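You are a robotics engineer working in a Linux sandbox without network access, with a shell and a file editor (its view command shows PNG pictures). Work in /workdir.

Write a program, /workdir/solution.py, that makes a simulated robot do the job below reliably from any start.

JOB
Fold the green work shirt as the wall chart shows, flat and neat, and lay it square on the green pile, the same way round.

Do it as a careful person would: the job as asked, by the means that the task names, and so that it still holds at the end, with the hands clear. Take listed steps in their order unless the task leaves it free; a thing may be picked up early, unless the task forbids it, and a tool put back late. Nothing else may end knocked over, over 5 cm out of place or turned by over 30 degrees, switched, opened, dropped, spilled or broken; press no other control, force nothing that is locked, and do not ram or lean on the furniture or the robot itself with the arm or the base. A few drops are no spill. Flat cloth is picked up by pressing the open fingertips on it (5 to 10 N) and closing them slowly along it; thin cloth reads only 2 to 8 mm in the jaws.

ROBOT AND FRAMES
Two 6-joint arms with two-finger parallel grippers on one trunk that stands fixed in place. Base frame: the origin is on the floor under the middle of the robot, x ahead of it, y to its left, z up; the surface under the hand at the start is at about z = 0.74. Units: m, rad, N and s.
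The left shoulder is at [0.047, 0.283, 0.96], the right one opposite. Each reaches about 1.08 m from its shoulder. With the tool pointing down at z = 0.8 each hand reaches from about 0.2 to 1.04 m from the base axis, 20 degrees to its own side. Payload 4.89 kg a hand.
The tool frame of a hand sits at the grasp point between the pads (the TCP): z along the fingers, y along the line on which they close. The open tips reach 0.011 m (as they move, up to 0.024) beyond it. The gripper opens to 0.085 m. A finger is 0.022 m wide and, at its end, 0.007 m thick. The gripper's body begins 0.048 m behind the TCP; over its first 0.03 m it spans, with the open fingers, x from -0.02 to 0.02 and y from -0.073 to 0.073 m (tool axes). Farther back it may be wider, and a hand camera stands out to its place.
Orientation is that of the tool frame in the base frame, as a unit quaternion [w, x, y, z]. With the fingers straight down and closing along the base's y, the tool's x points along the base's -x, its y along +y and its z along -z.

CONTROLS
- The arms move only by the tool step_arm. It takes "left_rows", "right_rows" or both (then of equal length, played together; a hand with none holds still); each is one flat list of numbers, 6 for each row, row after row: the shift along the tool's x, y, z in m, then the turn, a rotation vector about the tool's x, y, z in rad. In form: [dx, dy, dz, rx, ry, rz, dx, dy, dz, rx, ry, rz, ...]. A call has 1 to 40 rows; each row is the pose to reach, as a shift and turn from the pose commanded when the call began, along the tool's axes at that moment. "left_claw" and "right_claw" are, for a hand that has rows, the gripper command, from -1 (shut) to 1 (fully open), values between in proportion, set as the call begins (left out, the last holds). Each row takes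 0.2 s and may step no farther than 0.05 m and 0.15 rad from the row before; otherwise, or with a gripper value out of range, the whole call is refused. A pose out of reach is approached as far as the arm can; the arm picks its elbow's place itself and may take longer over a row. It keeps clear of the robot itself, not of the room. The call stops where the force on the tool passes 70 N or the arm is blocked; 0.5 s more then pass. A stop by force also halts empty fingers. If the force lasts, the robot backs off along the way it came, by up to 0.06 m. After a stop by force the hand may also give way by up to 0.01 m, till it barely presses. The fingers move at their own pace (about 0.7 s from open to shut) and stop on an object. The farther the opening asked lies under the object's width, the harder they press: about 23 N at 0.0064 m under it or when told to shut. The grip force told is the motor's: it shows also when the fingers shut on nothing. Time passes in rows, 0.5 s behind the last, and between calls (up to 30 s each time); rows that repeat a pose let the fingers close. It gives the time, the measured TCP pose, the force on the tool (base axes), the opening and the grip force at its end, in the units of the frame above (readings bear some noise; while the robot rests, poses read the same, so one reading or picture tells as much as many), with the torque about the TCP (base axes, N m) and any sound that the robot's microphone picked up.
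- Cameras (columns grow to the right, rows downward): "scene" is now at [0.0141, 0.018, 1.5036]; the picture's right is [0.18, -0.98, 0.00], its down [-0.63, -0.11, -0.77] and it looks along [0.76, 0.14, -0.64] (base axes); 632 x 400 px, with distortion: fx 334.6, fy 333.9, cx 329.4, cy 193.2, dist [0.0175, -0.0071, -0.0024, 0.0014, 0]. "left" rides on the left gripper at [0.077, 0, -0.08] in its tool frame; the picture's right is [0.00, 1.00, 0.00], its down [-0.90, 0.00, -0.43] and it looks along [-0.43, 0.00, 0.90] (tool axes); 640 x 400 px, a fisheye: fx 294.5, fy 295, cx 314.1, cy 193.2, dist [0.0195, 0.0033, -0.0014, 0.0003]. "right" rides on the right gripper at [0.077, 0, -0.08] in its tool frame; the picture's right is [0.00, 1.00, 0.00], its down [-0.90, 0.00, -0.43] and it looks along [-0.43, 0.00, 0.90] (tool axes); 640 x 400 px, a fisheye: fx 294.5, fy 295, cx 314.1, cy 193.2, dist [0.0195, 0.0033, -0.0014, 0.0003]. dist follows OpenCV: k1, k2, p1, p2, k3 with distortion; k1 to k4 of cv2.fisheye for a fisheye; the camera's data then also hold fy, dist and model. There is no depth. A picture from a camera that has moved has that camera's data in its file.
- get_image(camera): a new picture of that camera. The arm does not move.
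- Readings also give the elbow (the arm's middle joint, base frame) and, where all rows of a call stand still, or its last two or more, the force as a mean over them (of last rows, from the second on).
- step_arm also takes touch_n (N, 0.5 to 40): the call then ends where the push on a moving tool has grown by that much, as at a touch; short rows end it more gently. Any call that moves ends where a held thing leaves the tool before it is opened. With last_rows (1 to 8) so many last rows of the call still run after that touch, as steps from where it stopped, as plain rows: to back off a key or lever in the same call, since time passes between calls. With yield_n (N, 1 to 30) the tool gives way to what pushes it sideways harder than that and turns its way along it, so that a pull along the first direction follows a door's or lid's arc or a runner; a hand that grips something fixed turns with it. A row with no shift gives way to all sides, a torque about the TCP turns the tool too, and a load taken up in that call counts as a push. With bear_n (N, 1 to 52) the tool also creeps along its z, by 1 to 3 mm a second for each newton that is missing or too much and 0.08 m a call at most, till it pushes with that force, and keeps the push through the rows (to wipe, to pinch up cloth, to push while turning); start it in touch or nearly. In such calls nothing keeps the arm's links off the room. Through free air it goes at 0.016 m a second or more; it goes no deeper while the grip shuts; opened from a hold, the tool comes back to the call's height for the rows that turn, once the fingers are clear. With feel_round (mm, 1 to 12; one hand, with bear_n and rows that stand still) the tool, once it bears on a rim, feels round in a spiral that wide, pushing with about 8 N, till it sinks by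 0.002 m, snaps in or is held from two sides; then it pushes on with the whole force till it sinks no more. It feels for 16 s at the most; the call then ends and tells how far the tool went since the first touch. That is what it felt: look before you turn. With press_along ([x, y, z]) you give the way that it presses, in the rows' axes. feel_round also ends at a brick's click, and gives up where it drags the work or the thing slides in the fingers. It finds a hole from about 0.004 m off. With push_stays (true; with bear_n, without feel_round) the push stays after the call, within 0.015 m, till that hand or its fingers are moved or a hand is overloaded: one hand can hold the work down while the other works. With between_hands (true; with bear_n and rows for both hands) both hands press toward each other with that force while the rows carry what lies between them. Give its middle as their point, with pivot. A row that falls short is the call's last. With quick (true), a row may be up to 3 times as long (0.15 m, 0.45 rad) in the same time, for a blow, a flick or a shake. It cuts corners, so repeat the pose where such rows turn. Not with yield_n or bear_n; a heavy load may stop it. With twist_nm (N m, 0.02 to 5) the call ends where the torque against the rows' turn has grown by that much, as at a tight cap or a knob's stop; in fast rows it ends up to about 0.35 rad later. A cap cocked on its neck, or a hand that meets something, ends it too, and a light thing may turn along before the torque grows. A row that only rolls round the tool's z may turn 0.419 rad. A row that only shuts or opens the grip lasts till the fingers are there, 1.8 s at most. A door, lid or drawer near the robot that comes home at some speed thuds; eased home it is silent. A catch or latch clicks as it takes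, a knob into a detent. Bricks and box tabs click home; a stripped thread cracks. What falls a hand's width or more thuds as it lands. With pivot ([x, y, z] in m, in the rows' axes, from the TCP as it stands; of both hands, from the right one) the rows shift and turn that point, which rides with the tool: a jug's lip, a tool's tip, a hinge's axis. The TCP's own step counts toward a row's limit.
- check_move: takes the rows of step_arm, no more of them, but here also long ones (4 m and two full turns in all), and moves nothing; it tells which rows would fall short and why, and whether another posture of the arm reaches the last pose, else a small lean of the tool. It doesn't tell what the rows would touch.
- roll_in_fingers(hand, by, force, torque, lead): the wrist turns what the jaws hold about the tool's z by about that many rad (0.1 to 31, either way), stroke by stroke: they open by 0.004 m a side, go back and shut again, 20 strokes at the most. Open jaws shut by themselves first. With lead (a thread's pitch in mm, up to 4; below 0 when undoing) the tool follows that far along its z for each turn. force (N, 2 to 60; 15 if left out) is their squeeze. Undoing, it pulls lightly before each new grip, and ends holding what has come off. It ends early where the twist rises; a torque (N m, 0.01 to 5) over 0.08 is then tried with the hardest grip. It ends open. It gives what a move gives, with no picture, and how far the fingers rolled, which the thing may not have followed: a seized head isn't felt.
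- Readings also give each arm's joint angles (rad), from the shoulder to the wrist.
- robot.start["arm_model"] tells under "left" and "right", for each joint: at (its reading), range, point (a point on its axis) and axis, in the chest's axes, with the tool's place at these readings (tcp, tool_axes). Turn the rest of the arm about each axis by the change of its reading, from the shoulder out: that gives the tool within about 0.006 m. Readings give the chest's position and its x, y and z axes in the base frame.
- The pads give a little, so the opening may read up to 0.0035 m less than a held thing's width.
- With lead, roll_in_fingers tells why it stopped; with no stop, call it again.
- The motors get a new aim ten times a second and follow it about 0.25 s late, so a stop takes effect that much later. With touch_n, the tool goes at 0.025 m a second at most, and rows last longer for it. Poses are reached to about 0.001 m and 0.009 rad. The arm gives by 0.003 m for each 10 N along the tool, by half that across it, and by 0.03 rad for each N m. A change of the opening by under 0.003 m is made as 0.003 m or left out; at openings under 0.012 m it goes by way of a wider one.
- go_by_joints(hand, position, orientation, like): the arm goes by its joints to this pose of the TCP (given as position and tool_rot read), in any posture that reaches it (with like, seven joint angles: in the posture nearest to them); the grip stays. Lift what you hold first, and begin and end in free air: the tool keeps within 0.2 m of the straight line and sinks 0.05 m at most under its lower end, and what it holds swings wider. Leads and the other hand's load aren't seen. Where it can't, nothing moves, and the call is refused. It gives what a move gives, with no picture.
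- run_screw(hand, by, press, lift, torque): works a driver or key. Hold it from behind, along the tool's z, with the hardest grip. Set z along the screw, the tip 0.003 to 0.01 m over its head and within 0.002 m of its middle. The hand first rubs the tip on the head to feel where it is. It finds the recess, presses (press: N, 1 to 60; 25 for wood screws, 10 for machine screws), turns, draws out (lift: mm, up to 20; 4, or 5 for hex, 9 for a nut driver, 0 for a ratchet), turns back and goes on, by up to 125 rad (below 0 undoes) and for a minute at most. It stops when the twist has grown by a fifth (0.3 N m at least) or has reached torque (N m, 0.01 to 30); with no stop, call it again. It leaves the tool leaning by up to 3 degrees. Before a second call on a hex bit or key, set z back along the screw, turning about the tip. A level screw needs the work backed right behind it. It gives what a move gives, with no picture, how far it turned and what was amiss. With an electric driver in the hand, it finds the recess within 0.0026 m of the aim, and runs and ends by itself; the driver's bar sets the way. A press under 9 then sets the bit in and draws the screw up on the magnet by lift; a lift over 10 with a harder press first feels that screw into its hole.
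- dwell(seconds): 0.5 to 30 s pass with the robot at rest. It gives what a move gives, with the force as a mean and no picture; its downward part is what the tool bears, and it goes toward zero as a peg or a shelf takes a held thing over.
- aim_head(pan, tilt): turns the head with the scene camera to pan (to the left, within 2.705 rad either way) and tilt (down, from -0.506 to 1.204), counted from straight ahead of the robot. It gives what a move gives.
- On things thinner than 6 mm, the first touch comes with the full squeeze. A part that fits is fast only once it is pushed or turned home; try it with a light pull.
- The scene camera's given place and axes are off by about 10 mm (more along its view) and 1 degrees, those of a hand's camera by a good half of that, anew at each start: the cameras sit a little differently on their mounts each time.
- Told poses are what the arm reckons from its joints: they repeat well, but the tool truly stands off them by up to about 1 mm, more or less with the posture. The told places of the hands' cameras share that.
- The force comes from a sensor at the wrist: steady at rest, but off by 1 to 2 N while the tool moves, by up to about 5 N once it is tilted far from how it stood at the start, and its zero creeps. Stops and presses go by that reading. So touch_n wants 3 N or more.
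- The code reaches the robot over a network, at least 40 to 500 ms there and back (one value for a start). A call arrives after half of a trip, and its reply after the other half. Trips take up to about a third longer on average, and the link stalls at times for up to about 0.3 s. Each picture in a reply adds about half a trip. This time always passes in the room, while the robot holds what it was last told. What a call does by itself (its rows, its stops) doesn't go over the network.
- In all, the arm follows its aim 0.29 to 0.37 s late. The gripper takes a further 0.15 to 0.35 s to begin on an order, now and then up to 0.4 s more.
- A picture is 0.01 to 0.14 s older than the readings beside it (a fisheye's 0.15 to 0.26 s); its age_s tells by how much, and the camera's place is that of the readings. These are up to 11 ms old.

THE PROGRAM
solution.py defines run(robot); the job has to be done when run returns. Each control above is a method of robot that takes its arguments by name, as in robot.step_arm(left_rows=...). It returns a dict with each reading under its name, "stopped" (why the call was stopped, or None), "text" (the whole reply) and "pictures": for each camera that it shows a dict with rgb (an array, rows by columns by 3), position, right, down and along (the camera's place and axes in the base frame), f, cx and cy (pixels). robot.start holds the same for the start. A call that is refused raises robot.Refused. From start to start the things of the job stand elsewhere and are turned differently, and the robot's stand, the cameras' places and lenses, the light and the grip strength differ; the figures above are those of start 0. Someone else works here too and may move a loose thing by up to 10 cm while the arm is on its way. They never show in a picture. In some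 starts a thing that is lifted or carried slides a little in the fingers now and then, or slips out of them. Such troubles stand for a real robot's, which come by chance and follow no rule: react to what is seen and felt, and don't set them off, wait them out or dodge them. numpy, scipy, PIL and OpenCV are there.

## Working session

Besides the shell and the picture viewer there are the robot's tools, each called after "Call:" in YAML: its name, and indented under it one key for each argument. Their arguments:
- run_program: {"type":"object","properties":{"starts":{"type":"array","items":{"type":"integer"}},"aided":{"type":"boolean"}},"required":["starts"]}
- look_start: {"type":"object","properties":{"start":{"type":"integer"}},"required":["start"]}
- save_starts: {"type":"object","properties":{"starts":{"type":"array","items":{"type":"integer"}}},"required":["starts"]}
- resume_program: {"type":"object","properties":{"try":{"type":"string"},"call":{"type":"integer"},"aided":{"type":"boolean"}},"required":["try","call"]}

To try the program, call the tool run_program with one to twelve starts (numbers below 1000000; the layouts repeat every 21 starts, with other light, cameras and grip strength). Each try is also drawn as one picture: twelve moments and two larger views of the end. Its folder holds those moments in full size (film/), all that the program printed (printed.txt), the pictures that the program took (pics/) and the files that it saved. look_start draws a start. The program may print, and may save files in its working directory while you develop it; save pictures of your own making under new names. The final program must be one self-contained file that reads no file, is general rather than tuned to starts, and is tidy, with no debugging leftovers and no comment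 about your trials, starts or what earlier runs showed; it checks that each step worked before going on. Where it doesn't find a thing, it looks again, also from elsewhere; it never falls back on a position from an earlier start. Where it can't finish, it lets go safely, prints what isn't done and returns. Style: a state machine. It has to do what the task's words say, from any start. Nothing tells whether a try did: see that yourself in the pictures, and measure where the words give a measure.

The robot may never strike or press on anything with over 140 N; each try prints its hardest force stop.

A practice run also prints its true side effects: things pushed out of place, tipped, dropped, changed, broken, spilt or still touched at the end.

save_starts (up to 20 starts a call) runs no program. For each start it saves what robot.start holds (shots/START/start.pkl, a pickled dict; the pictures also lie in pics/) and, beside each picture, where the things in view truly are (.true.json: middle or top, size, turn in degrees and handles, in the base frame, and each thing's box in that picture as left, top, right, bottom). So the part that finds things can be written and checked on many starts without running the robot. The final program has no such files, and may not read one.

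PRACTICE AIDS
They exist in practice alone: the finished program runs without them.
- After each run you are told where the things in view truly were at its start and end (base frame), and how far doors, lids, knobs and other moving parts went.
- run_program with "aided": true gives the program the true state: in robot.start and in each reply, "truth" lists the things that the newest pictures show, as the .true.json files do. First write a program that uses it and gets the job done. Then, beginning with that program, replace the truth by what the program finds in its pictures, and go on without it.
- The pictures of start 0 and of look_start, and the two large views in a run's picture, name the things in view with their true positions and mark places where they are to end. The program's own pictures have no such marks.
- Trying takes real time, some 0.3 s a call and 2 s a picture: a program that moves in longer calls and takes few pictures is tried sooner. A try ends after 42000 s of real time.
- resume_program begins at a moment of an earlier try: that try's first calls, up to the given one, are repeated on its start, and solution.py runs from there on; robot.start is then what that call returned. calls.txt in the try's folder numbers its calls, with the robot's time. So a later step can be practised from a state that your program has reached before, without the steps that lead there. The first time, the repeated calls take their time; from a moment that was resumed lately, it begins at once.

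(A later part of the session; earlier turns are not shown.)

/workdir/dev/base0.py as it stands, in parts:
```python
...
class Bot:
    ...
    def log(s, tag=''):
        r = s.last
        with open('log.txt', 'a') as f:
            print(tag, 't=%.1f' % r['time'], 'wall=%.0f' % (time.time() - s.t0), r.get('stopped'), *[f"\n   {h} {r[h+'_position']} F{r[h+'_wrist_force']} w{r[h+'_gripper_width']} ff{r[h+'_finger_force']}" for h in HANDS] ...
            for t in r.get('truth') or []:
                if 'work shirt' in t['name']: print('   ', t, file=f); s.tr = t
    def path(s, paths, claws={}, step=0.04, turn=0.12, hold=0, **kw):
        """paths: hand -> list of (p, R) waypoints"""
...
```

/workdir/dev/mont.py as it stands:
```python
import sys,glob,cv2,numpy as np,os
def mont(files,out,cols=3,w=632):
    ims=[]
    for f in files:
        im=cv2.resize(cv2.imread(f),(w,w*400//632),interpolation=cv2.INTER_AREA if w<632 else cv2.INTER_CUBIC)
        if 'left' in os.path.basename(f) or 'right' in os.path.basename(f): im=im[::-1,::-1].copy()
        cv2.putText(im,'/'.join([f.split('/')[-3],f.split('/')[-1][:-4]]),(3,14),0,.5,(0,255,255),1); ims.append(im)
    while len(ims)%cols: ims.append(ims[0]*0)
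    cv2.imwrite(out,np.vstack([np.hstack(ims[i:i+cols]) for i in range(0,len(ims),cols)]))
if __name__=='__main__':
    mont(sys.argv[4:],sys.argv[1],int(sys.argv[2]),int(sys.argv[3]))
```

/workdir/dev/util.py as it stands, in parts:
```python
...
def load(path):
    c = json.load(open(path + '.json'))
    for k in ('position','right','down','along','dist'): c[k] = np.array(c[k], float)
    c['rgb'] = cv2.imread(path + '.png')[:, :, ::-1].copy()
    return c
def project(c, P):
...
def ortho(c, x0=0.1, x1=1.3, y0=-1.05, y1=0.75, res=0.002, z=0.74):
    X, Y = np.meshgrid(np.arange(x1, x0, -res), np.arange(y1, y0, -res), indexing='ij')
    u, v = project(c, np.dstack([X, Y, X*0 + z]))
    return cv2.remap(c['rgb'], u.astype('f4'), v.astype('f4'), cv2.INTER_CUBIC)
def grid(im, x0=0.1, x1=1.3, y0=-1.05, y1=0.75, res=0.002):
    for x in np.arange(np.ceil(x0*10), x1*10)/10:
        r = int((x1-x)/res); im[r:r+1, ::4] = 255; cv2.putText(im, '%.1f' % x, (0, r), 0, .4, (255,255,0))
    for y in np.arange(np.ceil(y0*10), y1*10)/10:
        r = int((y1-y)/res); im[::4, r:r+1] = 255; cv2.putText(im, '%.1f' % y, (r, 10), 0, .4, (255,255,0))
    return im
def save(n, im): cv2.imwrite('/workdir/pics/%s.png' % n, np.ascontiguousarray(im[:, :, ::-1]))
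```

Call:
run_program:
  starts: [0,3,4,5,6,7,10,13,14,15,16,19]
  aided: true

```text
start 0: the program ran to its end; ended at 46 s after 19 calls; force stops 0; side effects: work tee is still touched; picture: runs/005_start0/film.png
truly, at the start (base frame, m): green work shirt middle [0.707, 0.034, 0.781], its own corners (two of the hem, then the upper outer ends) [[0.564, 0.043, 0.742], [0.702, 0.052, 0.741], [0.642, -0.062, 0.743], [0.62, 0.093, 0.741]], the middle of its top edge [0.844, 0.06, 0.749], 13% lying open; brass bushing middle [0.48, 0.455, 0.75], turned -90.0 degrees; red clamp middle [0.6, 0.455, 0.749], turned -90.0 degrees; black pulley middle [0.535, 0.525, 0.749], turned -90.0 degrees; bracket middle [0.42, 0.525, 0.749], turned -90.0 degrees; nylon wheel middle [0.66, 0.525, 0.75], turned -90.0 degrees; folded green shirt middle [0.68, -0.424, 0.769], turned -95.0 degrees
truly, at the end (base frame, m): green work shirt middle [0.568, -0.105, 1.247], its own corners (two of the hem, then the upper outer ends) [[0.546, -0.108, 1.56], [0.525, -0.135, 1.531], [0.627, -0.162, 1.087], [0.519, -0.167, 1.027]], the middle of its top edge [0.665, -0.102, 0.947], 8% lying open
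truly, parts that move: blue box right front ear turns from 90 (shut) to 0 (open) degrees: -0 at the start, -0 to -0 on the way, -0 at the end; blue box inner wall turns from 90 (shut) to 0 (open) degrees: -0 at the start, -0 to -0 on the way, -0 at the end; blue box wall top turns from 90 (shut) to 0 (open) degrees: -0 at the start, -0 to -0 on the way, -0 at the end; blue box front wall turns from 90 (shut) to 0 (open) degrees: -0 at the start, -0 to -0 on the way, -0 at the end
lost 3

start 3: the program ran to its end; ended at 69 s after 28 calls; force stops 0; side effects: work tee is still touched; picture: runs/005_start3/film.png
truly, at the start (base frame, m): green work shirt middle [0.698, -0.039, 0.781], its own corners (two of the hem, then the upper outer ends) [[0.567, 0.018, 0.742], [0.7, -0.021, 0.741], [0.605, -0.107, 0.743], [0.637, 0.046, 0.741]], the middle of its top edge [0.837, -0.061, 0.749], 13% lying open; folded green shirt middle [0.585, -0.416, 0.769], turned -100.0 degrees; red clamp middle [0.55, 0.405, 0.749], turned -90.0 degrees; folded green shirt middle [0.601, -0.414, 0.749], turned -102.0 degrees; brass bushing middle [0.43, 0.405, 0.75], turned -90.0 degrees; nylon wheel middle [0.61, 0.475, 0.75], turned -90.0 degrees; black pulley middle [0.485, 0.475, 0.749], turned -90.0 degrees; bracket middle [0.37, 0.475, 0.749], turned -90.0 degrees
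truly, at the end (base frame, m): green work shirt middle [0.459, 0.477, 1.09], its own corners (two of the hem, then the upper outer ends) [[0.51, 0.534, 0.983], [0.49, 0.667, 0.854], [0.382, 0.39, 0.857], [0.403, 0.457, 1.237]], the middle of its top edge [0.43, 0.397, 1.106], 11% lying open
truly, parts that move: blue box right front ear turns from 90 (shut) to 0 (open) degrees: -0 at the start, -0 to -0 on the way, -0 at the end; blue box inner wall turns from 90 (shut) to 0 (open) degrees: -0 at the start, -0 to -0 on the way, -0 at the end; blue box wall top turns from 90 (shut) to 0 (open) degrees: -0 at the start, -0 to -0 on the way, -0 at the end; blue box front wall turns from 90 (shut) to 0 (open) degrees: -0 at the start, -0 to -0 on the way, -0 at the end; blue box left front ear turns from 90 (shut) to 0 (open) degrees: -0 at the start, -0 to -0 on the way, -0 at the end
lost 4

start 4: the program ran to its end; ended at 46 s after 19 calls; force stops 0; side effects: work tee is still touched; picture: runs/005_start4/film.png
truly, at the start (base frame, m): green work shirt middle [0.615, 0.085, 0.781], its own corners (two of the hem, then the upper outer ends) [[0.477, 0.123, 0.742], [0.614, 0.104, 0.741], [0.532, 0.005, 0.743], [0.542, 0.161, 0.741]], the middle of its top edge [0.755, 0.082, 0.749], 13% lying open; red clamp middle [0.5, 0.455, 0.749], turned -90.0 degrees; nylon wheel middle [0.56, 0.525, 0.75], turned -90.0 degrees; brass bushing middle [0.38, 0.455, 0.75], turned -90.0 degrees; black pulley middle [0.435, 0.525, 0.749], turned -90.0 degrees; folded green shirt middle [0.566, -0.399, 0.769], turned -100.0 degrees; folded green shirt middle [0.582, -0.398, 0.749], turned -102.0 degrees; blue box inner wall middle [0.445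, 0.602, 0.741], turned to -0.0 degrees (shut 90.0, open 0.0); bracket middle [0.32, 0.525, 0.749], turned -90.0 degrees; blue box right front ear middle [0.561, 0.656, 0.741], turned to -0.0 degrees (shut 90.0, open 0.0); blue box wall top middle [0.445, 0.629, 0.741], turned to -0.0 degrees (shut 90.0, open 0.0); blue box front wall middle [0.445, 0.657, 0.741], turned to -0.0 degrees (shut 90.0, open 0.0)
truly, at the end (base frame, m): green work shirt middle [0.467, 0.449, 1.142], its own corners (two of the hem, then the upper outer ends) [[0.457, 0.343, 1.556], [0.578, 0.339, 1.157], [0.483, 0.525, 0.828], [0.517, 0.512, 1.058]], the middle of its top edge [0.441, 0.594, 0.915], 13% lying open
truly, parts that move: blue box inner wall turns from 90 (shut) to 0 (open) degrees: -0 at the start, -0 to -0 on the way, -0 at the end; blue box right front ear turns from 90 (shut) to 0 (open) degrees: -0 at the start, -0 to -0 on the way, -0 at the end; blue box wall top turns from 90 (shut) to 0 (open) degrees: -0 at the start, -0 to -0 on the way, -0 at the end; blue box front wall turns from 90 (shut) to 0 (open) degrees: -0 at the start, -0 to -0 on the way, -0 at the end
lost 3

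start 5: the program ran to its end; ended at 42 s after 19 calls; force stops 0; side effects: none; picture: runs/005_start5/film.png
truly, at the start (base frame, m): green work shirt middle [0.572, 0.045, 0.781], its own corners (two of the hem, then the upper outer ends) [[0.432, 0.072, 0.742], [0.57, 0.064, 0.741], [0.496, -0.042, 0.743], [0.493, 0.115, 0.741]], the middle of its top edge [0.712, 0.054, 0.749], 13% lying open; red clamp middle [0.45, 0.405, 0.749], turned -90.0 degrees; folded green shirt middle [0.464, -0.38, 0.769], turned -90.0 degrees; nylon wheel middle [0.51, 0.475, 0.75], turned -90.0 degrees; folded green shirt middle [0.481, -0.376, 0.749], turned -92.0 degrees; brass bushing middle [0.33, 0.405, 0.75], turned -90.0 degrees; black pulley middle [0.385, 0.475, 0.749], turned -90.0 degrees
truly, at the end (base frame, m): green work shirt middle [0.561, 0.35, 0.761], its own corners (two of the hem, then the upper outer ends) [[0.401, 0.402, 0.741], [0.394, 0.292, 0.744], [0.515, 0.388, 0.753], [0.519, 0.411, 0.741]], the middle of its top edge [0.763, 0.326, 0.746], 23% lying open; brass bushing middle [0.33, 0.405, 0.75], turned -90.0 degrees; black pulley middle [0.385, 0.475, 0.749], turned -90.0 degrees; nylon wheel middle [0.51, 0.475, 0.75], turned -90.0 degrees; bracket middle [0.27, 0.475, 0.749], turned -90.0 degrees; blue box inner wall middle [0.395, 0.552, 0.741], turned to -0.0 degrees (shut 90.0, open 0.0); blue box wall top middle [0.395, 0.579, 0.741], turned to -0.0 degrees (shut 90.0, open 0.0); blue box front wall middle [0.395, 0.607, 0.741], turned to -0.0 degrees (shut 90.0, open 0.0); blue box right front ear middle [0.511, 0.606, 0.741], turned to -0.0 degrees (shut 90.0, open 0.0); blue box left front ear middle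 [0.279, 0.606, 0.741], turned to -0.0 degrees (shut 90.0, open 0.0); blue box middle [0.395, 0.718, 0.741], turned 0.0 degrees; blue box right side middle [0.511, 0.718, 0.741], turned to 0.0 degrees (shut 90.0, open 0.0)
truly, parts that move: blue box right front ear turns from 90 (shut) to 0 (open) degrees: -0 at the start, -0 to -0 on the way, -0 at the end; blue box inner wall turns from 90 (shut) to 0 (open) degrees: -0 at the start, -0 to -0 on the way, -0 at the end; blue box wall top turns from 90 (shut) to 0 (open) degrees: -0 at the start, -0 to -0 on the way, -0 at the end; blue box front wall turns from 90 (shut) to 0 (open) degrees: -0 at the start, -0 to -0 on the way, -0 at the end; blue box left front ear turns from 90 (shut) to 0 (open) degrees: -0 at the start, -0 to -0 on the way, -0 at the end; blue box right side turns from 90 (shut) to 0 (open) degrees: 0 at the start, 0 to 0 on the way, 0 at the end; blue box left side turns from 90 (shut) to 0 (open) degrees: 0 at the start, 0 to 0 on the way, 0 at the end
lost 3

start 6: the program ran to its end; ended at 68 s after 28 calls; force stops 0; side effects: work tee is still touched; picture: runs/005_start6/film.png
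truly, at the start (base frame, m): green work shirt middle [0.642, -0.005, 0.781], its own corners (two of the hem, then the upper outer ends) [[0.508, 0.044, 0.742], [0.643, 0.014, 0.741], [0.554, -0.079, 0.743], [0.576, 0.076, 0.741]], the middle of its top edge [0.782, -0.019, 0.749], 13% lying open; red clamp middle [0.6, 0.355, 0.749], turned -90.0 degrees; brass bushing middle [0.48, 0.355, 0.75], turned -90.0 degrees; black pulley middle [0.535, 0.425, 0.749], turned -90.0 degrees; nylon wheel middle [0.66, 0.425, 0.75], turned -90.0 degrees; bracket middle [0.42, 0.425, 0.749], turned -90.0 degrees; blue box inner wall middle [0.545, 0.502, 0.741], turned to -0.0 degrees (shut 90.0, open 0.0); blue box wall top middle [0.545, 0.529, 0.741], turned to -0.0 degrees (shut 90.0, open 0.0); blue box front wall middle [0.545, 0.557, 0.741], turned to -0.0 degrees (shut 90.0, open 0.0); blue box right front ear middle [0.661, 0.556, 0.741], turned to -0.0 degrees (shut 90.0, open 0.0)
truly, at the end (base frame, m): green work shirt middle [0.56, -0.277, 1.005], its own corners (two of the hem, then the upper outer ends) [[0.55, -0.226, 0.748], [0.611, -0.276, 0.861], [0.544, -0.317, 1.28], [0.625, -0.217, 0.744]], the middle of its top edge [0.492, -0.29, 1.023], 8% lying open
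truly, parts that move: blue box inner wall turns from 90 (shut) to 0 (open) degrees: -0 at the start, -0 to -0 on the way, -0 at the end; blue box wall top turns from 90 (shut) to 0 (open) degrees: -0 at the start, -0 to -0 on the way, -0 at the end; blue box front wall turns from 90 (shut) to 0 (open) degrees: -0 at the start, -0 to -0 on the way, -0 at the end; blue box right front ear turns from 90 (shut) to 0 (open) degrees: -0 at the start, -0 to -0 on the way, -0 at the end; blue box left front ear turns from 90 (shut) to 0 (open) degrees: -0 at the start, -0 to -0 on the way, -0 at the end
lost 4

start 7: the program ran to its end; ended at 64 s after 28 calls; force stops 0; side effects: none; picture: runs/005_start7/film.png
truly, at the start (base frame, m): green work shirt middle [0.591, 0.063, 0.781], its own corners (two of the hem, then the upper outer ends) [[0.484, 0.157, 0.742], [0.599, 0.079, 0.741], [0.482, 0.026, 0.743], [0.559, 0.163, 0.741]], the middle of its top edge [0.716, -0.001, 0.749], 13% lying open; red clamp middle [0.5, 0.505, 0.749], turned -90.0 degrees; nylon wheel middle [0.56, 0.575, 0.75], turned -90.0 degrees; black pulley middle [0.435, 0.575, 0.749], turned -90.0 degrees; brass bushing middle [0.38, 0.505, 0.75], turned -90.0 degrees; folded green shirt middle [0.503, -0.384, 0.769], turned -91.0 degrees; folded green shirt middle [0.52, -0.382, 0.749], turned -94.0 degrees; blue box inner wall middle [0.445, 0.652, 0.741], turned to -0.0 degrees (shut 90.0, open 0.0); blue box right front ear middle [0.561, 0.706, 0.741], turned to -0.0 degrees (shut 90.0, open 0.0); blue box wall top middle [0.445, 0.679, 0.741], turned to -0.0 degrees (shut 90.0, open 0.0)
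truly, at the end (base frame, m): green work shirt middle [0.454, 0.662, 0.767], its own corners (two of the hem, then the upper outer ends) [[0.435, 0.397, 0.742], [0.537, 0.347, 0.745], [0.455, 0.812, 0.793], [0.418, 0.733, 0.748]], the middle of its top edge [0.397, 0.804, 0.77], 23% lying open
truly, parts that move: blue box inner wall turns from 90 (shut) to 0 (open) degrees: -0 at the start, -0 to -0 on the way, -0 at the end; blue box right front ear turns from 90 (shut) to 0 (open) degrees: -0 at the start, -0 to -0 on the way, -0 at the end; blue box wall top turns from 90 (shut) to 0 (open) degrees: -0 at the start, -0 to -0 on the way, -0 at the end; blue box front wall turns from 90 (shut) to 0 (open) degrees: -0 at the start, -0 to -0 on the way, -0 at the end; blue box left front ear turns from 90 (shut) to 0 (open) degrees: -0 at the start, -0 to -0 on the way, -0 at the end
lost 4

start 10: the program ran to its end; ended at 52 s after 19 calls; force stops 0; side effects: work tee is still touched; picture: runs/005_start10/film.png
truly, at the start (base frame, m): green work shirt middle [0.555, 0.058, 0.781], its own corners (two of the hem, then the upper outer ends) [[0.429, 0.125, 0.742], [0.558, 0.076, 0.741], [0.456, -0.002, 0.743], [0.501, 0.148, 0.741]], the middle of its top edge [0.691, 0.023, 0.749], 13% lying open; folded green shirt middle [0.56, -0.416, 0.769], turned -70.0 degrees; folded green shirt middle [0.57, -0.41, 0.749], turned -73.0 degrees; red clamp middle [0.45, 0.405, 0.749], turned -90.0 degrees
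truly, at the end (base frame, m): green work shirt middle [0.486, -0.157, 1.245], its own corners (two of the hem, then the upper outer ends) [[0.462, -0.173, 1.553], [0.471, -0.206, 1.553], [0.522, -0.19, 1.067], [0.559, -0.201, 1.007]], the middle of its top edge [0.582, -0.139, 0.97], 6% lying open
truly, parts that move: blue box right front ear turns from 90 (shut) to 0 (open) degrees: -0 at the start, -0 to -0 on the way, -0 at the end
lost 3

start 13: the program ran to its end; ended at 28 s after 11 calls; force stops 0; side effects: work tee is still touched; picture: runs/005_start13/film.png
truly, at the start (base frame, m): green work shirt middle [0.682, 0.033, 0.781], its own corners (two of the hem, then the upper outer ends) [[0.54, 0.018, 0.742], [0.675, 0.049, 0.741], [0.635, -0.073, 0.743], [0.587, 0.077, 0.741]], the middle of its top edge [0.814, 0.081, 0.749], 13% lying open; red clamp middle [0.55, 0.405, 0.749], turned -90.0 degrees; folded green shirt middle [0.559, -0.472, 0.769], turned -83.0 degrees; folded green shirt middle [0.574, -0.459, 0.749], turned -85.0 degrees; brass bushing middle [0.43, 0.405, 0.75], turned -90.0 degrees; nylon wheel middle [0.61, 0.475, 0.75], turned -90.0 degrees; black pulley middle [0.485, 0.475, 0.749], turned -90.0 degrees
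truly, at the end (base frame, m): green work shirt middle [0.447, 0.355, 1.039], its own corners (two of the hem, then the upper outer ends) [[0.413, 0.368, 0.742], [0.417, 0.306, 0.741], [0.48, 0.378, 0.985], [0.477, 0.418, 0.967]], the middle of its top edge [0.504, 0.342, 1.21], 8% lying open
lost 2

start 14: the program ran to its end; ended at 74 s after 28 calls; force stops 0; side effects: work tee is still touched; picture: runs/005_start14/film.png
truly, at the start (base frame, m): green work shirt middle [0.648, -0.079, 0.781], its own corners (two of the hem, then the upper outer ends) [[0.508, -0.049, 0.742], [0.646, -0.06, 0.741], [0.57, -0.164, 0.743], [0.571, -0.007, 0.741]], the middle of its top edge [0.788, -0.073, 0.749], 13% lying open; folded green shirt middle [0.462, -0.44, 0.769], turned -91.0 degrees; folded green shirt middle [0.479, -0.438, 0.749], turned -93.0 degrees; red clamp middle [0.5, 0.355, 0.749], turned -90.0 degrees; nylon wheel middle [0.56, 0.425, 0.75], turned -90.0 degrees
truly, at the end (base frame, m): green work shirt middle [0.444, -0.321, 1.027], its own corners (two of the hem, then the upper outer ends) [[0.45, -0.269, 0.747], [0.529, -0.345, 0.892], [0.436, -0.33, 1.399], [0.347, -0.355, 0.788]], the middle of its top edge [0.42, -0.38, 1.092], 9% lying open
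truly, parts that move: blue box right front ear turns from 90 (shut) to 0 (open) degrees: -0 at the start, -0 to -0 on the way, -0 at the end; blue box inner wall turns from 90 (shut) to 0 (open) degrees: -0 at the start, -0 to -0 on the way, -0 at the end; blue box wall top turns from 90 (shut) to 0 (open) degrees: -0 at the start, -0 to -0 on the way, -0 at the end; blue box front wall turns from 90 (shut) to 0 (open) degrees: -0 at the start, -0 to -0 on the way, -0 at the end; blue box left front ear turns from 90 (shut) to 0 (open) degrees: -0 at the start, -0 to -0 on the way, -0 at the end; blue box right side turns from 90 (shut) to 0 (open) degrees: 0 at the start, 0 to 0 on the way, 0 at the end
lost 4

start 15: the program ran to its end; ended at 68 s after 28 calls; force stops 0; side effects: work tee is still touched; picture: runs/005_start15/film.png
truly, at the start (base frame, m): green work shirt middle [0.67, -0.039, 0.781], its own corners (two of the hem, then the upper outer ends) [[0.533, 0.003, 0.742], [0.67, -0.02, 0.741], [0.585, -0.117, 0.743], [0.599, 0.039, 0.741]], the middle of its top edge [0.81, -0.046, 0.749], 13% lying open; folded green shirt middle [0.667, -0.446, 0.769], turned -94.0 degrees; folded green shirt middle [0.684, -0.448, 0.749], turned -96.0 degrees; red clamp middle [0.55, 0.405, 0.749], turned -90.0 degrees; brass bushing middle [0.43, 0.405, 0.75], turned -90.0 degrees; black pulley middle [0.485, 0.475, 0.749], turned -90.0 degrees; nylon wheel middle [0.61, 0.475, 0.75], turned -90.0 degrees; bracket middle [0.37, 0.475, 0.749], turned -90.0 degrees
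truly, at the end (base frame, m): green work shirt middle [0.504, -0.216, 0.944], its own corners (two of the hem, then the upper outer ends) [[0.416, -0.14, 0.77], [0.609, -0.244, 0.754], [0.506, -0.22, 1.201], [0.434, -0.203, 0.743]], the middle of its top edge [0.446, -0.275, 1.007], 8% lying open
truly, parts that move: blue box right front ear turns from 90 (shut) to 0 (open) degrees: -0 at the start, -0 to -0 on the way, -0 at the end; blue box inner wall turns from 90 (shut) to 0 (open) degrees: -0 at the start, -0 to -0 on the way, -0 at the end; blue box wall top turns from 90 (shut) to 0 (open) degrees: -0 at the start, -0 to -0 on the way, -0 at the end; blue box front wall turns from 90 (shut) to 0 (open) degrees: -0 at the start, -0 to -0 on the way, -0 at the end; blue box left front ear turns from 90 (shut) to 0 (open) degrees: -0 at the start, -0 to -0 on the way, -0 at the end; blue box right side turns from 90 (shut) to 0 (open) degrees: 0 at the start, 0 to 0 on the way, 0 at the end
lost 4

start 16: the program ran to its end; ended at 71 s after 34 calls; force stops 0; side effects: none; picture: runs/005_start16/film.png
truly, at the start (base frame, m): green work shirt middle [0.71, -0.102, 0.781], its own corners (two of the hem, then the upper outer ends) [[0.57, -0.077, 0.742], [0.708, -0.084, 0.741], [0.635, -0.19, 0.743], [0.631, -0.033, 0.741]], the middle of its top edge [0.85, -0.092, 0.749], 13% lying open; brass bushing middle [0.48, 0.355, 0.75], turned -90.0 degrees; folded green shirt middle [0.626, -0.529, 0.769], turned -79.0 degrees; red clamp middle [0.6, 0.355, 0.749], turned -90.0 degrees; folded green shirt middle [0.64, -0.515, 0.749], turned -82.0 degrees; black pulley middle [0.535, 0.425, 0.749], turned -90.0 degrees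; bracket middle [0.42, 0.425, 0.749], turned -90.0 degrees; nylon wheel middle [0.66, 0.425, 0.75], turned -90.0 degrees
truly, at the end (base frame, m): green work shirt middle [0.468, 0.463, 0.776], its own corners (two of the hem, then the upper outer ends) [[0.693, 0.392, 0.742], [0.345, 0.64, 0.742], [0.334, 0.607, 0.739], [0.615, 0.435, 0.8]], the middle of its top edge [0.483, 0.472, 0.772], 23% lying open
truly, parts that move: blue box right front ear turns from 90 (shut) to 0 (open) degrees: -0 at the start, -0 to -0 on the way, -0 at the end; blue box inner wall turns from 90 (shut) to 0 (open) degrees: -0 at the start, -0 to -0 on the way, -0 at the end; blue box wall top turns from 90 (shut) to 0 (open) degrees: -0 at the start, -0 to -0 on the way, -0 at the end; blue box front wall turns from 90 (shut) to 0 (open) degrees: -0 at the start, -0 to -0 on the way, -0 at the end; blue box left front ear turns from 90 (shut) to 0 (open) degrees: -0 at the start, -0 to -0 on the way, -0 at the end
done

start 19: the program ran to its end; ended at 83 s after 34 calls; force stops 1, the hardest at 70 N; side effects: none; picture: runs/005_start19/film.png
truly, at the start (base frame, m): green work shirt middle [0.722, -0.098, 0.781], its own corners (two of the hem, then the upper outer ends) [[0.589, -0.048, 0.742], [0.723, -0.079, 0.741], [0.633, -0.171, 0.743], [0.657, -0.016, 0.741]], the middle of its top edge [0.862, -0.113, 0.749], 13% lying open; red clamp middle [0.6, 0.355, 0.749], turned -90.0 degrees; brass bushing middle [0.48, 0.355, 0.75], turned -90.0 degrees; nylon wheel middle [0.66, 0.425, 0.75], turned -90.0 degrees; black pulley middle [0.535, 0.425, 0.749], turned -90.0 degrees; folded green shirt middle [0.685, -0.51, 0.769], turned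 -79.0 degrees; folded green shirt middle [0.698, -0.497, 0.749], turned -81.0 degrees; bracket middle [0.42, 0.425, 0.749], turned -90.0 degrees; blue box inner wall middle [0.545, 0.502, 0.741], turned to -0.0 degrees (shut 90.0, open 0.0); blue box wall top middle [0.545, 0.529, 0.741], turned to -0.0 degrees (shut 90.0, open 0.0)
truly, at the end (base frame, m): green work shirt middle [0.852, 0.073, 0.749], its own corners (two of the hem, then the upper outer ends) [[0.532, 0.228, 0.742], [0.607, -0.238, 0.744], [0.942, -0.217, 0.742], [0.91, 0.44, 0.75]], the middle of its top edge [0.887, 0.087, 0.749], 64% lying open
truly, parts that move: blue box inner wall turns from 90 (shut) to 0 (open) degrees: -0 at the start, -0 to -0 on the way, -0 at the end; blue box wall top turns from 90 (shut) to 0 (open) degrees: -0 at the start, -0 to -0 on the way, -0 at the end; blue box right front ear turns from 90 (shut) to 0 (open) degrees: -0 at the start, -0 to -0 on the way, -0 at the end; blue box front wall turns from 90 (shut) to 0 (open) degrees: -0 at the start, -0 to -0 on the way, -0 at the end; blue box left front ear turns from 90 (shut) to 0 (open) degrees: -0 at the start, -0 to -0 on the way, -0 at the end; blue box left side turns from 90 (shut) to 0 (open) degrees: 0 at the start, 0 to 0 on the way, 0 at the end; blue box right side turns from 90 (shut) to 0 (open) degrees: 0 at the start, 0 to 0 on the way, 0 at the end
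done
```

```bash
cd /workdir; ls runs/005_start0; cat > dev/short2.py <<'EOF'
import sys,re
for s in sys.argv[1:]:
    L=open(f'/workdir/runs/005_start{s}/log.txt').read().split('\n')
    out=[]; prev=None
    recs=[]
    for l in L:
        if l.startswith('    {') or not l: continue
        if l.startswith('   '):
            m=re.match(r'\s+(\w+) (\[.*?\]) F(\[.*?\]) w(\S+) ff(\S+)',l); recs[-1].append((m[1][0],eval(m[2]),eval(m[3]),float(m[4]),float(m[5])))
        else: recs.append([l])
    o=[]
    for i,r in enumerate(recs):
        tag=r[0].split()[0]; t=float(re.search(r't=(\S+)',r[0])[1]); 
        if tag=='start': o.append(r[0].split()[1][6:10])
        if tag=='shut':
            t0=float(re.search(r't=(\S+)',recs[i-1][0])[1])
            for k in (1,2):
                if r[k][3]<recs[i-1][k][3]-.005:
                    n=recs[i+1]
                    o.append(f"[{r[k][0]} F{recs[i-1][k][2][2]:.0f}>{r[k][2][2]:.0f} {t-t0:.1f}s {r[k][3]*1e3:.1f}/{r[k][4]:.0f}>{n[k][3]*1e3:.1f}/{n[k][4]:.0f}]")
        if 'stopped' in r[0]: o.append(tag+':'+r[0].split('stopped')[1][:45])
    print(s,' '.join(o),recs[-1][0].split()[1:3])
EOF
for g in "0 6 14" "3 7 15" "4 10 16" "5 13 19"; do python3 dev/short2.py $g; echo; done
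python3 - <<'EOF'
import glob,sys
sys.path.insert(0,'/workdir/dev')
from mont import mont
F=[]
for s in [0,6,14,3,7,15,4,10,16,19]:
    fs=sorted(f for f in glob.glob(f'/workdir/runs/005_start{s}/pics/*.png') if '000_' not in f)
    names=fs[1:6]+[f for f in fs[6:] if 'scene' in f][:0]
    sel=[fs[1],fs[2],fs[3]]+([fs[4],fs[6]] if len(fs)>6 else [fs[3]]*2)
    F+=sel
mont(F,'/workdir/pics/a.png',5,380)
EOF
```

```text
calls.txt
film
film.png
log.txt
pics
printed.txt
solution.py
0 2342 [l F5>7 2.5s 7.6/14>6.4/11] [r F2>7 3.0s 7.2/16>6.0/13] [l F0>1 2.0s 0.0/18>0.0/18] ['t=46.2', 'wall=1856']
6 2305 [l F5>7 2.7s 6.4/17>5.2/30] [r F1>7 3.0s 3.5/30>3.5/30] [l F1>6 5.8s 5.5/3>3.5/30] [l F9>6 5.9s 6.7/16>0.0/24] [r F2>7 5.9s 8.4/22>8.1/21] sleeves: in row 9 (left hand): the held thing left th ['t=68.1', 'wall=2732']
14 2338 [l F5>8 2.7s 7.6/16>6.8/14] [r F1>5 4.5s 2.4/29>2.4/29] [l F1>6 5.9s 4.4/6>4.4/6] [l F9>6 5.8s 2.8/11>0.0/0] [r F3>7 5.8s 6.0/20>6.0/19] sleeves: in row 11 (left hand): the held thing left t ['t=73.8', 'wall=2605']

3 2305 [l F9>7 3.2s 6.8/16>6.0/14] [r F2>6 1.9s 3.2/6>2.9/5] [l F4>5 3.6s 3.6/24>3.6/25] [l F6>9 6.8s 6.8/12>2.3/25] [r F5>8 6.8s 6.8/18>0.0/0] sleeves: in row 12 (right hand): the held thing left  ['t=68.5', 'wall=2623']
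7 2306 [l F8>7 6.4s 6.9/16>6.0/15] [r F3>6 2.3s 5.1/5>2.7/36] [l F-0>0 1.7s 2.7/35>2.7/35] [l F9>9 2.8s 7.5/24>0.0/28] [r F6>8 2.8s 7.2/21>0.0/28] sleeves: in row 11 (left hand): the held thing left t ['t=63.6', 'wall=2483']
15 2343 [l F6>6 3.7s 6.0/23>5.6/22] [r F1>4 2.0s 6.4/3>3.6/29] [l F0>1 2.6s 2.9/29>2.9/29] [l F7>6 6.8s 3.6/8>0.0/23] [r F5>6 6.8s 7.2/11>6.0/8] sleeves: in row 8 (left hand): the held thing left th ['t=67.4', 'wall=2544']

4 2306 [l F7>8 6.6s 8.0/13>7.3/10] [r F3>7 2.7s 7.3/19>7.3/19] [l F1>4 1.9s 7.3/3>2.8/24] hem: in row 14 (right hand): the held thing left  ['t=46.2', 'wall=1992']
10 2344 [l F6>6 6.8s 7.7/11>7.3/9] [r F10>11 6.8s 7.9/11>7.3/9] [l F0>0 2.0s 0.0/18>0.0/18] ['t=51.9', 'wall=2226']
16 2337 [l F5>6 6.6s 6.8/12>6.5/12] [r F2>5 2.4s 4.8/3>4.8/3] [l F0>2 2.4s 4.1/5>3.6/5] [l F1>5 1.8s 6.5/16>2.7/25] [r F11>8 1.8s 5.6/12>4.4/25] lay: in row 7 (right hand): the held thing left t ['t=70.0', 'wall=2572']

5 2305 [l F10>7 2.5s 4.8/30>4.3/30] [r F5>3 6.6s 1.6/2>0.8/0] [l F27>13 1.9s 3.2/4>0.0/24] hem: in row 4 (left hand): the held thing left th ['t=41.7', 'wall=1738']
13 2345 [l F9>6 3.8s 4.5/43>4.0/44] [r F5>3 6.6s 2.0/1>0.0/36] ['t=28.2', 'wall=1266']
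19 2304 [l F8>4 3.3s 4.8/43>4.8/43] [r F3>2 2.9s 1.1/43>0.9/43] [l F1>1 1.9s 2.4/14>2.4/13] [l F4>5 6.7s 2.9/10>2.4/9] [r F4>5 6.7s 4.0/43>4.0/43] lay: in row 21 (left hand): the force on the tool ['t=82.1', 'wall=2677']
```

View /workdir/pics/a.png

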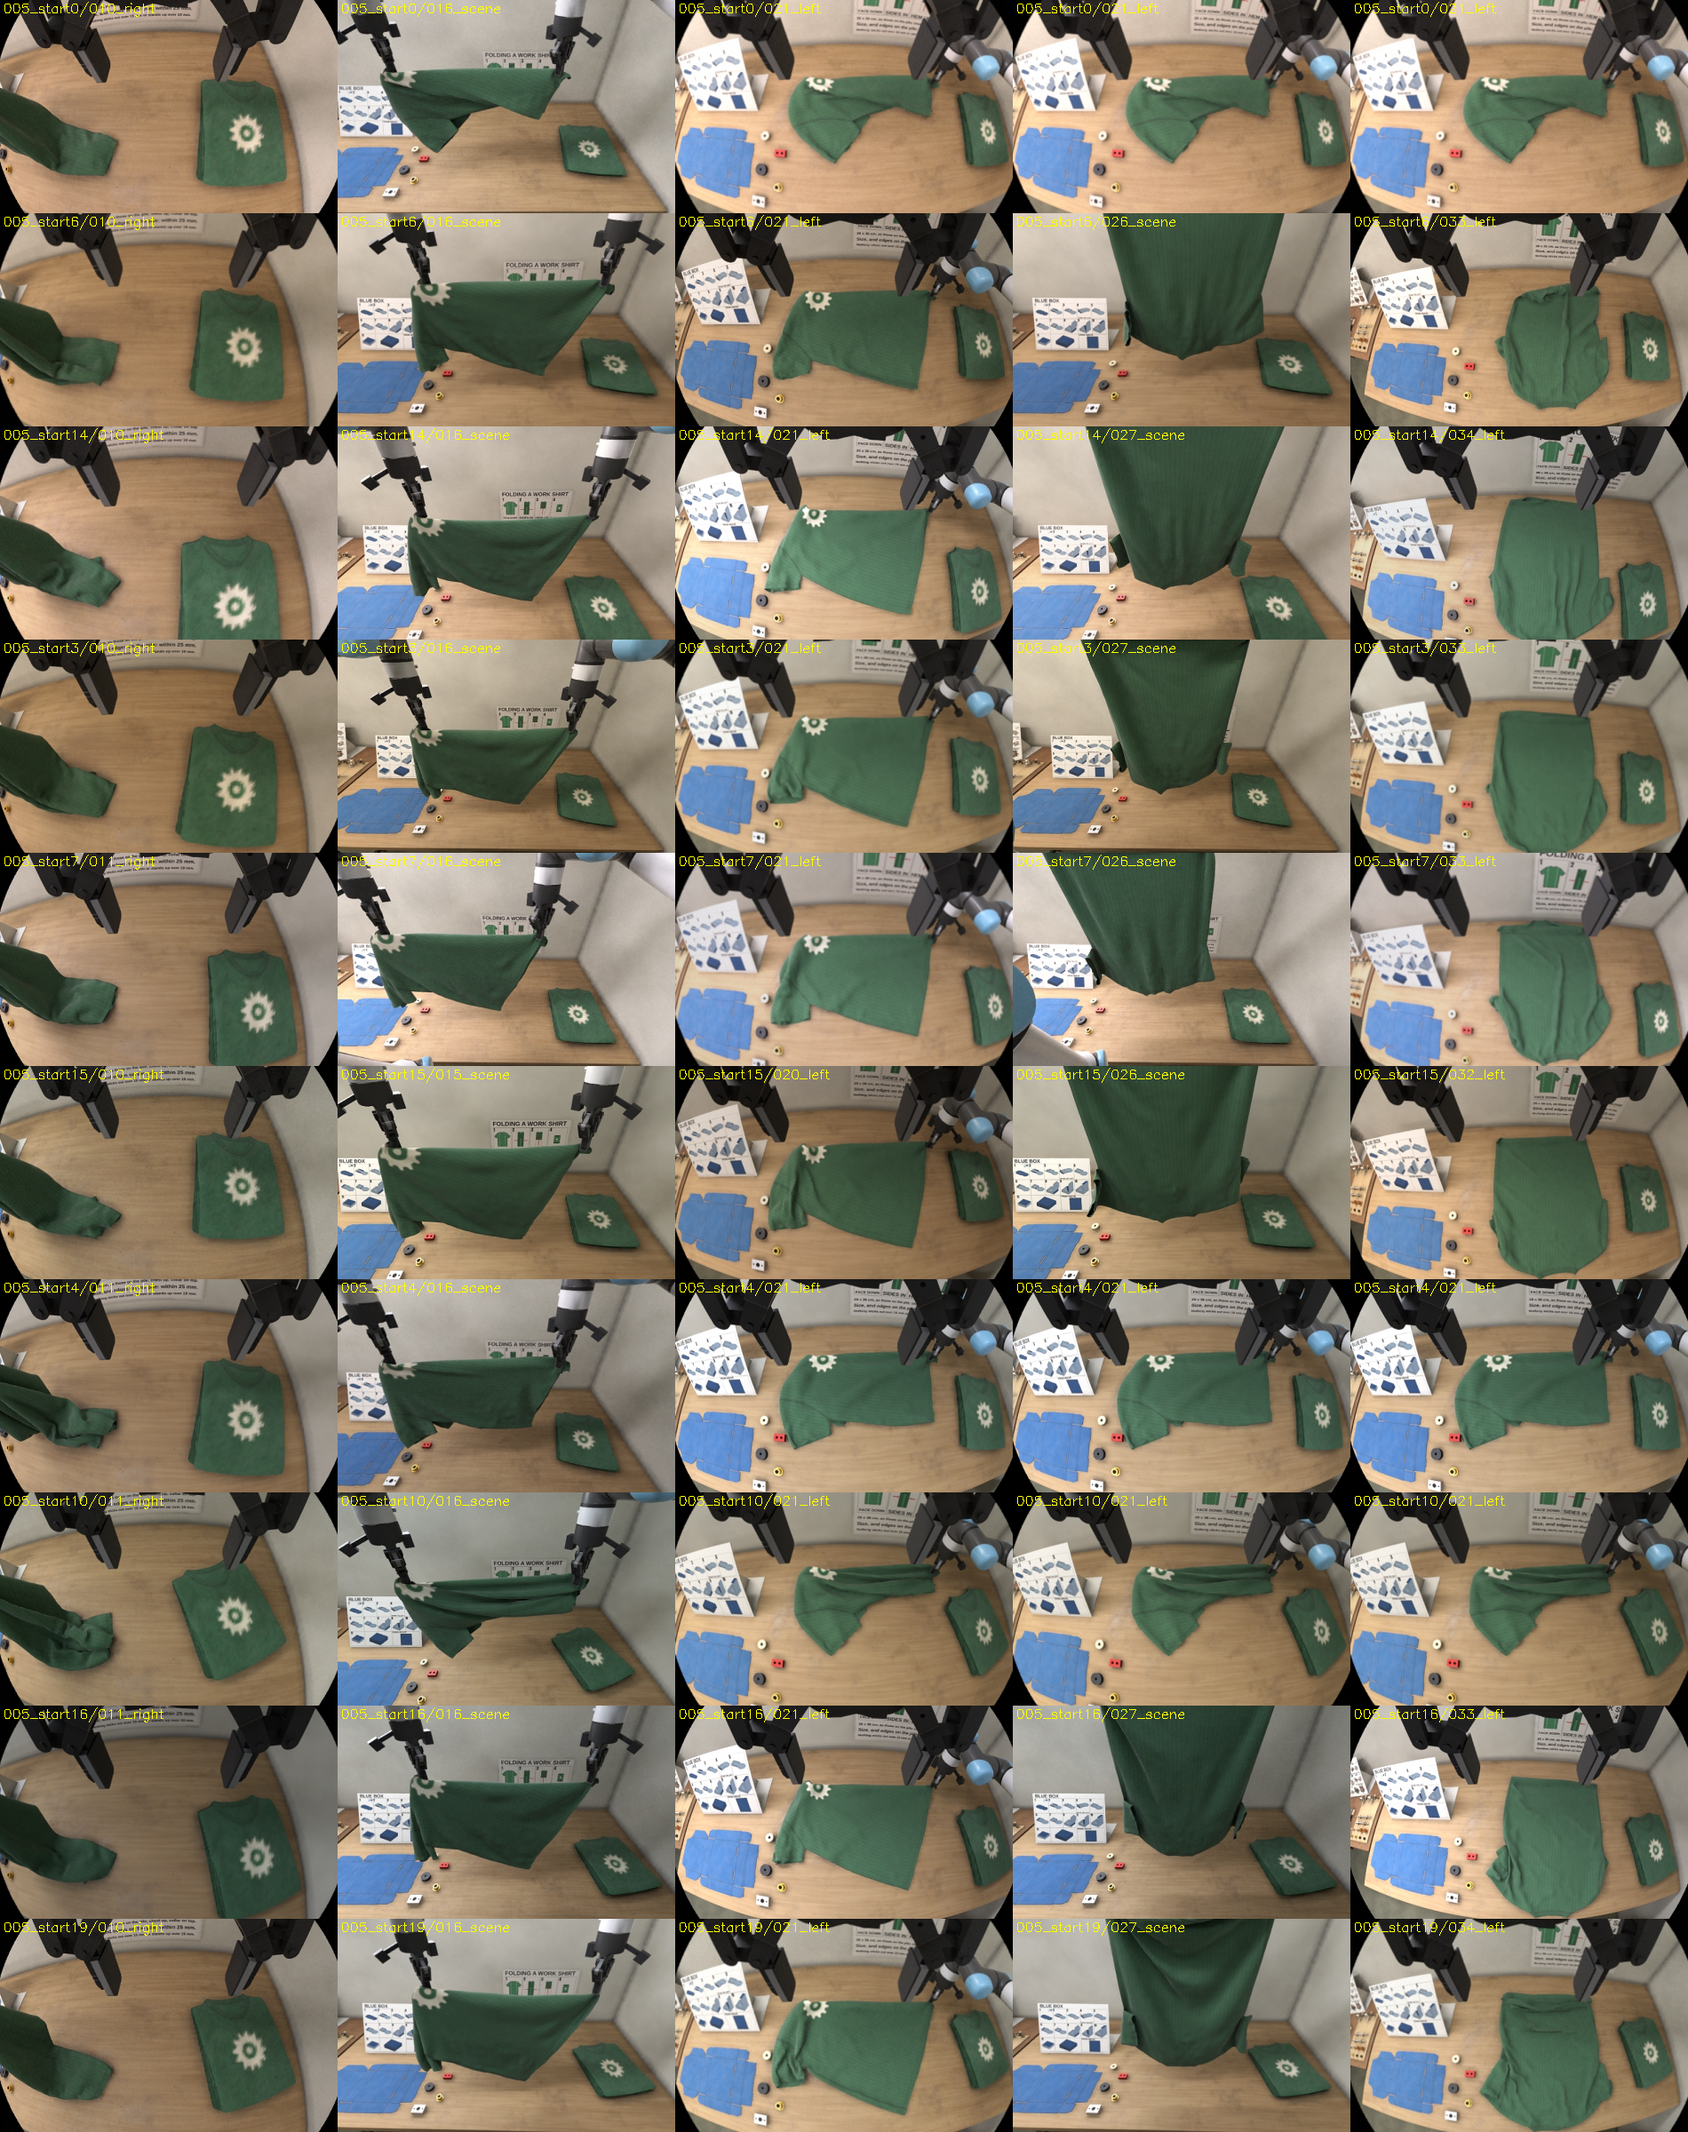

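```bash
cd /workdir/dev; cat > o1.py <<'EOF'
from util import *
import glob,re
def truths(s):
    L=open(f'/workdir/runs/005_start{s}/log.txt').read().split('\n'); out=[]; tag=None
    for l in L:
        if l and not l.startswith(' '): tag=l.split()[0]
        if l.startswith('    {') and tag=='look': out.append(eval(l.strip()))
    return out
ims=[]
for s,k in [(15,1),(7,1),(14,1),(19,2),(15,0),(14,0)]:
    fs=sorted(f for f in glob.glob(f'/workdir/runs/005_start{s}/pics/*left.png'))[2:]
    c=load(fs[k][:-4]); t=truths(s)[k]
    x0=.15 if k<2 else .3; kw=dict(x0=x0,x1=x0+.9,y0=-.4,y1=.55,res=.0015)
    im=grid(ortho(c,z=.745,**kw),**kw)
    for p in t['own_corners']+[t['neck']]: cv2.circle(im,(int((.55-p[1])/.0015),int((x0+.9-p[0])/.0015)),4,(255,0,0),1)
    print(s,k,t['own_corners'],t['neck'],t['lies_open'],t['top_z'])
    ims.append(im[:600,:633])
save('a',np.vstack([np.hstack(ims[:3]),np.hstack(ims[3:])]))
EOF
python3 o1.py; grep -A3 "force on the tool" ../runs/005_start19/log.txt | cut -c1-250
```

```text
15 1 [[0.962, 0.304, 0.768], [0.976, -0.156, 0.757], [0.57, -0.133, 0.741], [0.571, 0.31, 0.744]] [0.38, 0.052, 0.742] 0.83 0.775
7 1 [[0.969, 0.417, 0.753], [0.954, -0.011, 0.756], [0.608, -0.048, 0.741], [0.589, 0.374, 0.741]] [0.387, 0.145, 0.742] 0.78 0.776
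14 1 [[0.969, 0.197, 0.756], [0.981, -0.258, 0.75], [0.495, -0.256, 0.741], [0.567, 0.26, 0.741]] [0.34, 0.049, 0.742] 0.87 0.77
19 2 [[0.532, 0.228, 0.742], [0.607, -0.238, 0.744], [0.942, -0.217, 0.742], [0.91, 0.44, 0.75]] [0.887, 0.087, 0.749] 0.64 0.792
15 0 [[0.437, -0.062, 0.745], [0.827, -0.217, 0.781], [0.558, 0.239, 0.742], [0.522, 0.443, 0.747]] [0.777, 0.343, 0.752] 0.6 0.797
14 0 [[0.398, -0.104, 0.755], [0.808, -0.272, 0.781], [0.523, 0.209, 0.741], [0.497, 0.411, 0.741]] [0.76, 0.265, 0.747] 0.59 0.801
lay t=75.7 wall=2623 stopped in row 21 (left hand): the force on the tool passed its limit at 70 N (the readings are from after the stop); the commanded pose is now the measured one 
   left [0.9311, 0.4077, 0.8916] F[-0.6, -2.1, 2.1] w0.0024 ff8.7 
   right [0.9316, -0.3179, 0.889] F[-2.1, 6.7, 1.5] w0.0035 ff42.7
    {'name': 'green work shirt', 'centre': [0.845, 0.017, 0.796], 'corners': [[0.554, 0.228, 0.751], [0.569, -0.231, 0.75], [0.946, -0.335, 0.863], [0.934, 0.415, 0.866]], 'top_z': 0.885, 'own_corners': [[0.563, 0.231, 0.742], [0.569, -0.231, 0.75], 
```

View /workdir/pics/a.png

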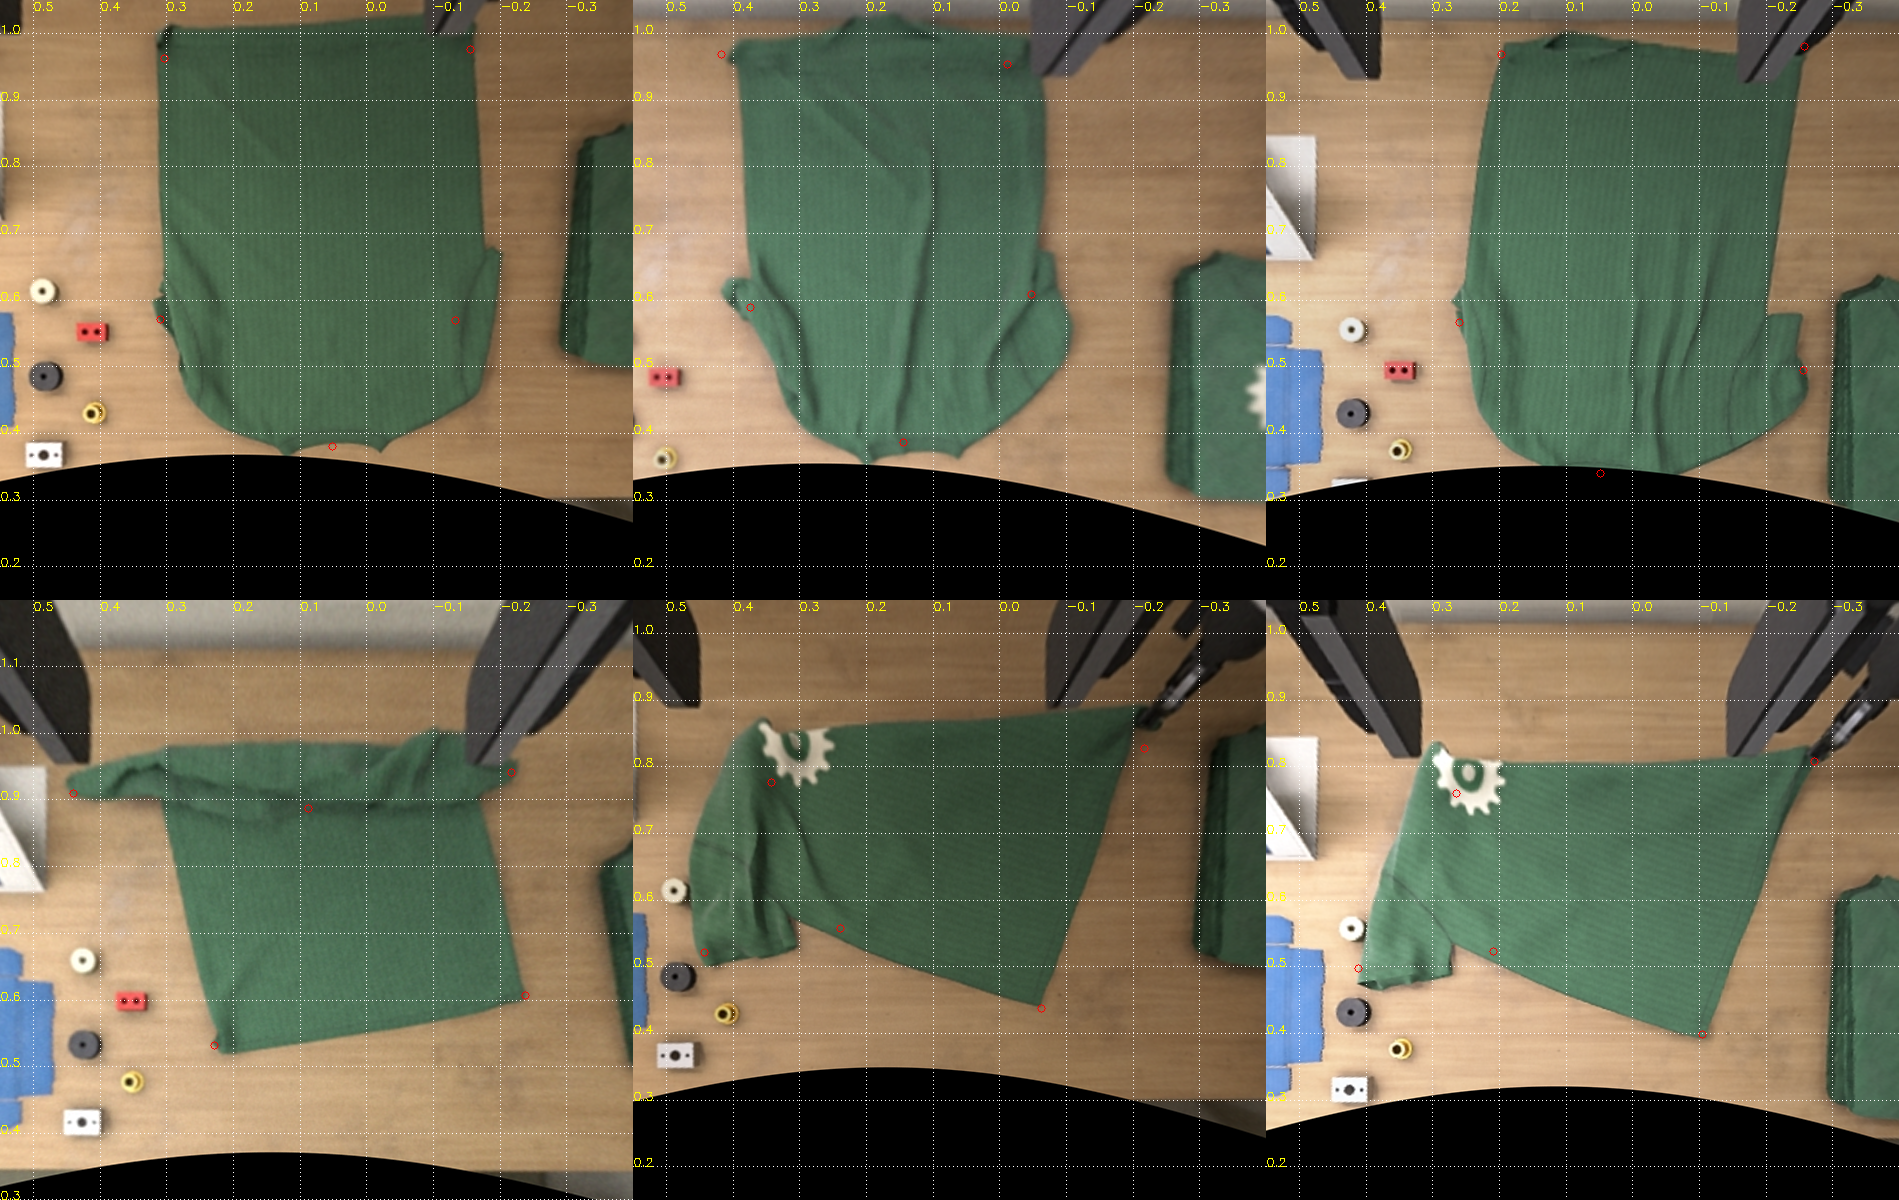

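```bash
cd /workdir/dev; python3 - <<'EOF'
from util import *
c=load('/workdir/runs/003_start0/pics/002_right')
Z,Y=np.meshgrid(np.arange(1.2,0.78,-.0005),np.arange(0.15,-0.4,-.0005),indexing='ij')
u,v=project(c,np.dstack([Z*0+1.145,Y,Z]))
a=cv2.remap(c['rgb'],u.astype('f4'),v.astype('f4'),cv2.INTER_CUBIC)
c=load('/workdir/runs/003_start0/pics/006_right')
kw=dict(x0=.45,x1=.92,y0=-.62,y1=-.24,res=.00056)
b=grid(ortho(c,z=.779,**kw),**kw)
h=min(len(a),len(b)); save('a',np.hstack([a[:h],b[:h]]))
EOF
python3 mont.py ../pics/b.png 2 900 $(ls ../runs/005_start19/pics/*scene.png | tail -1) $(ls ../runs/005_start16/pics/*scene.png | tail -1)
```

```text
(no output)
```

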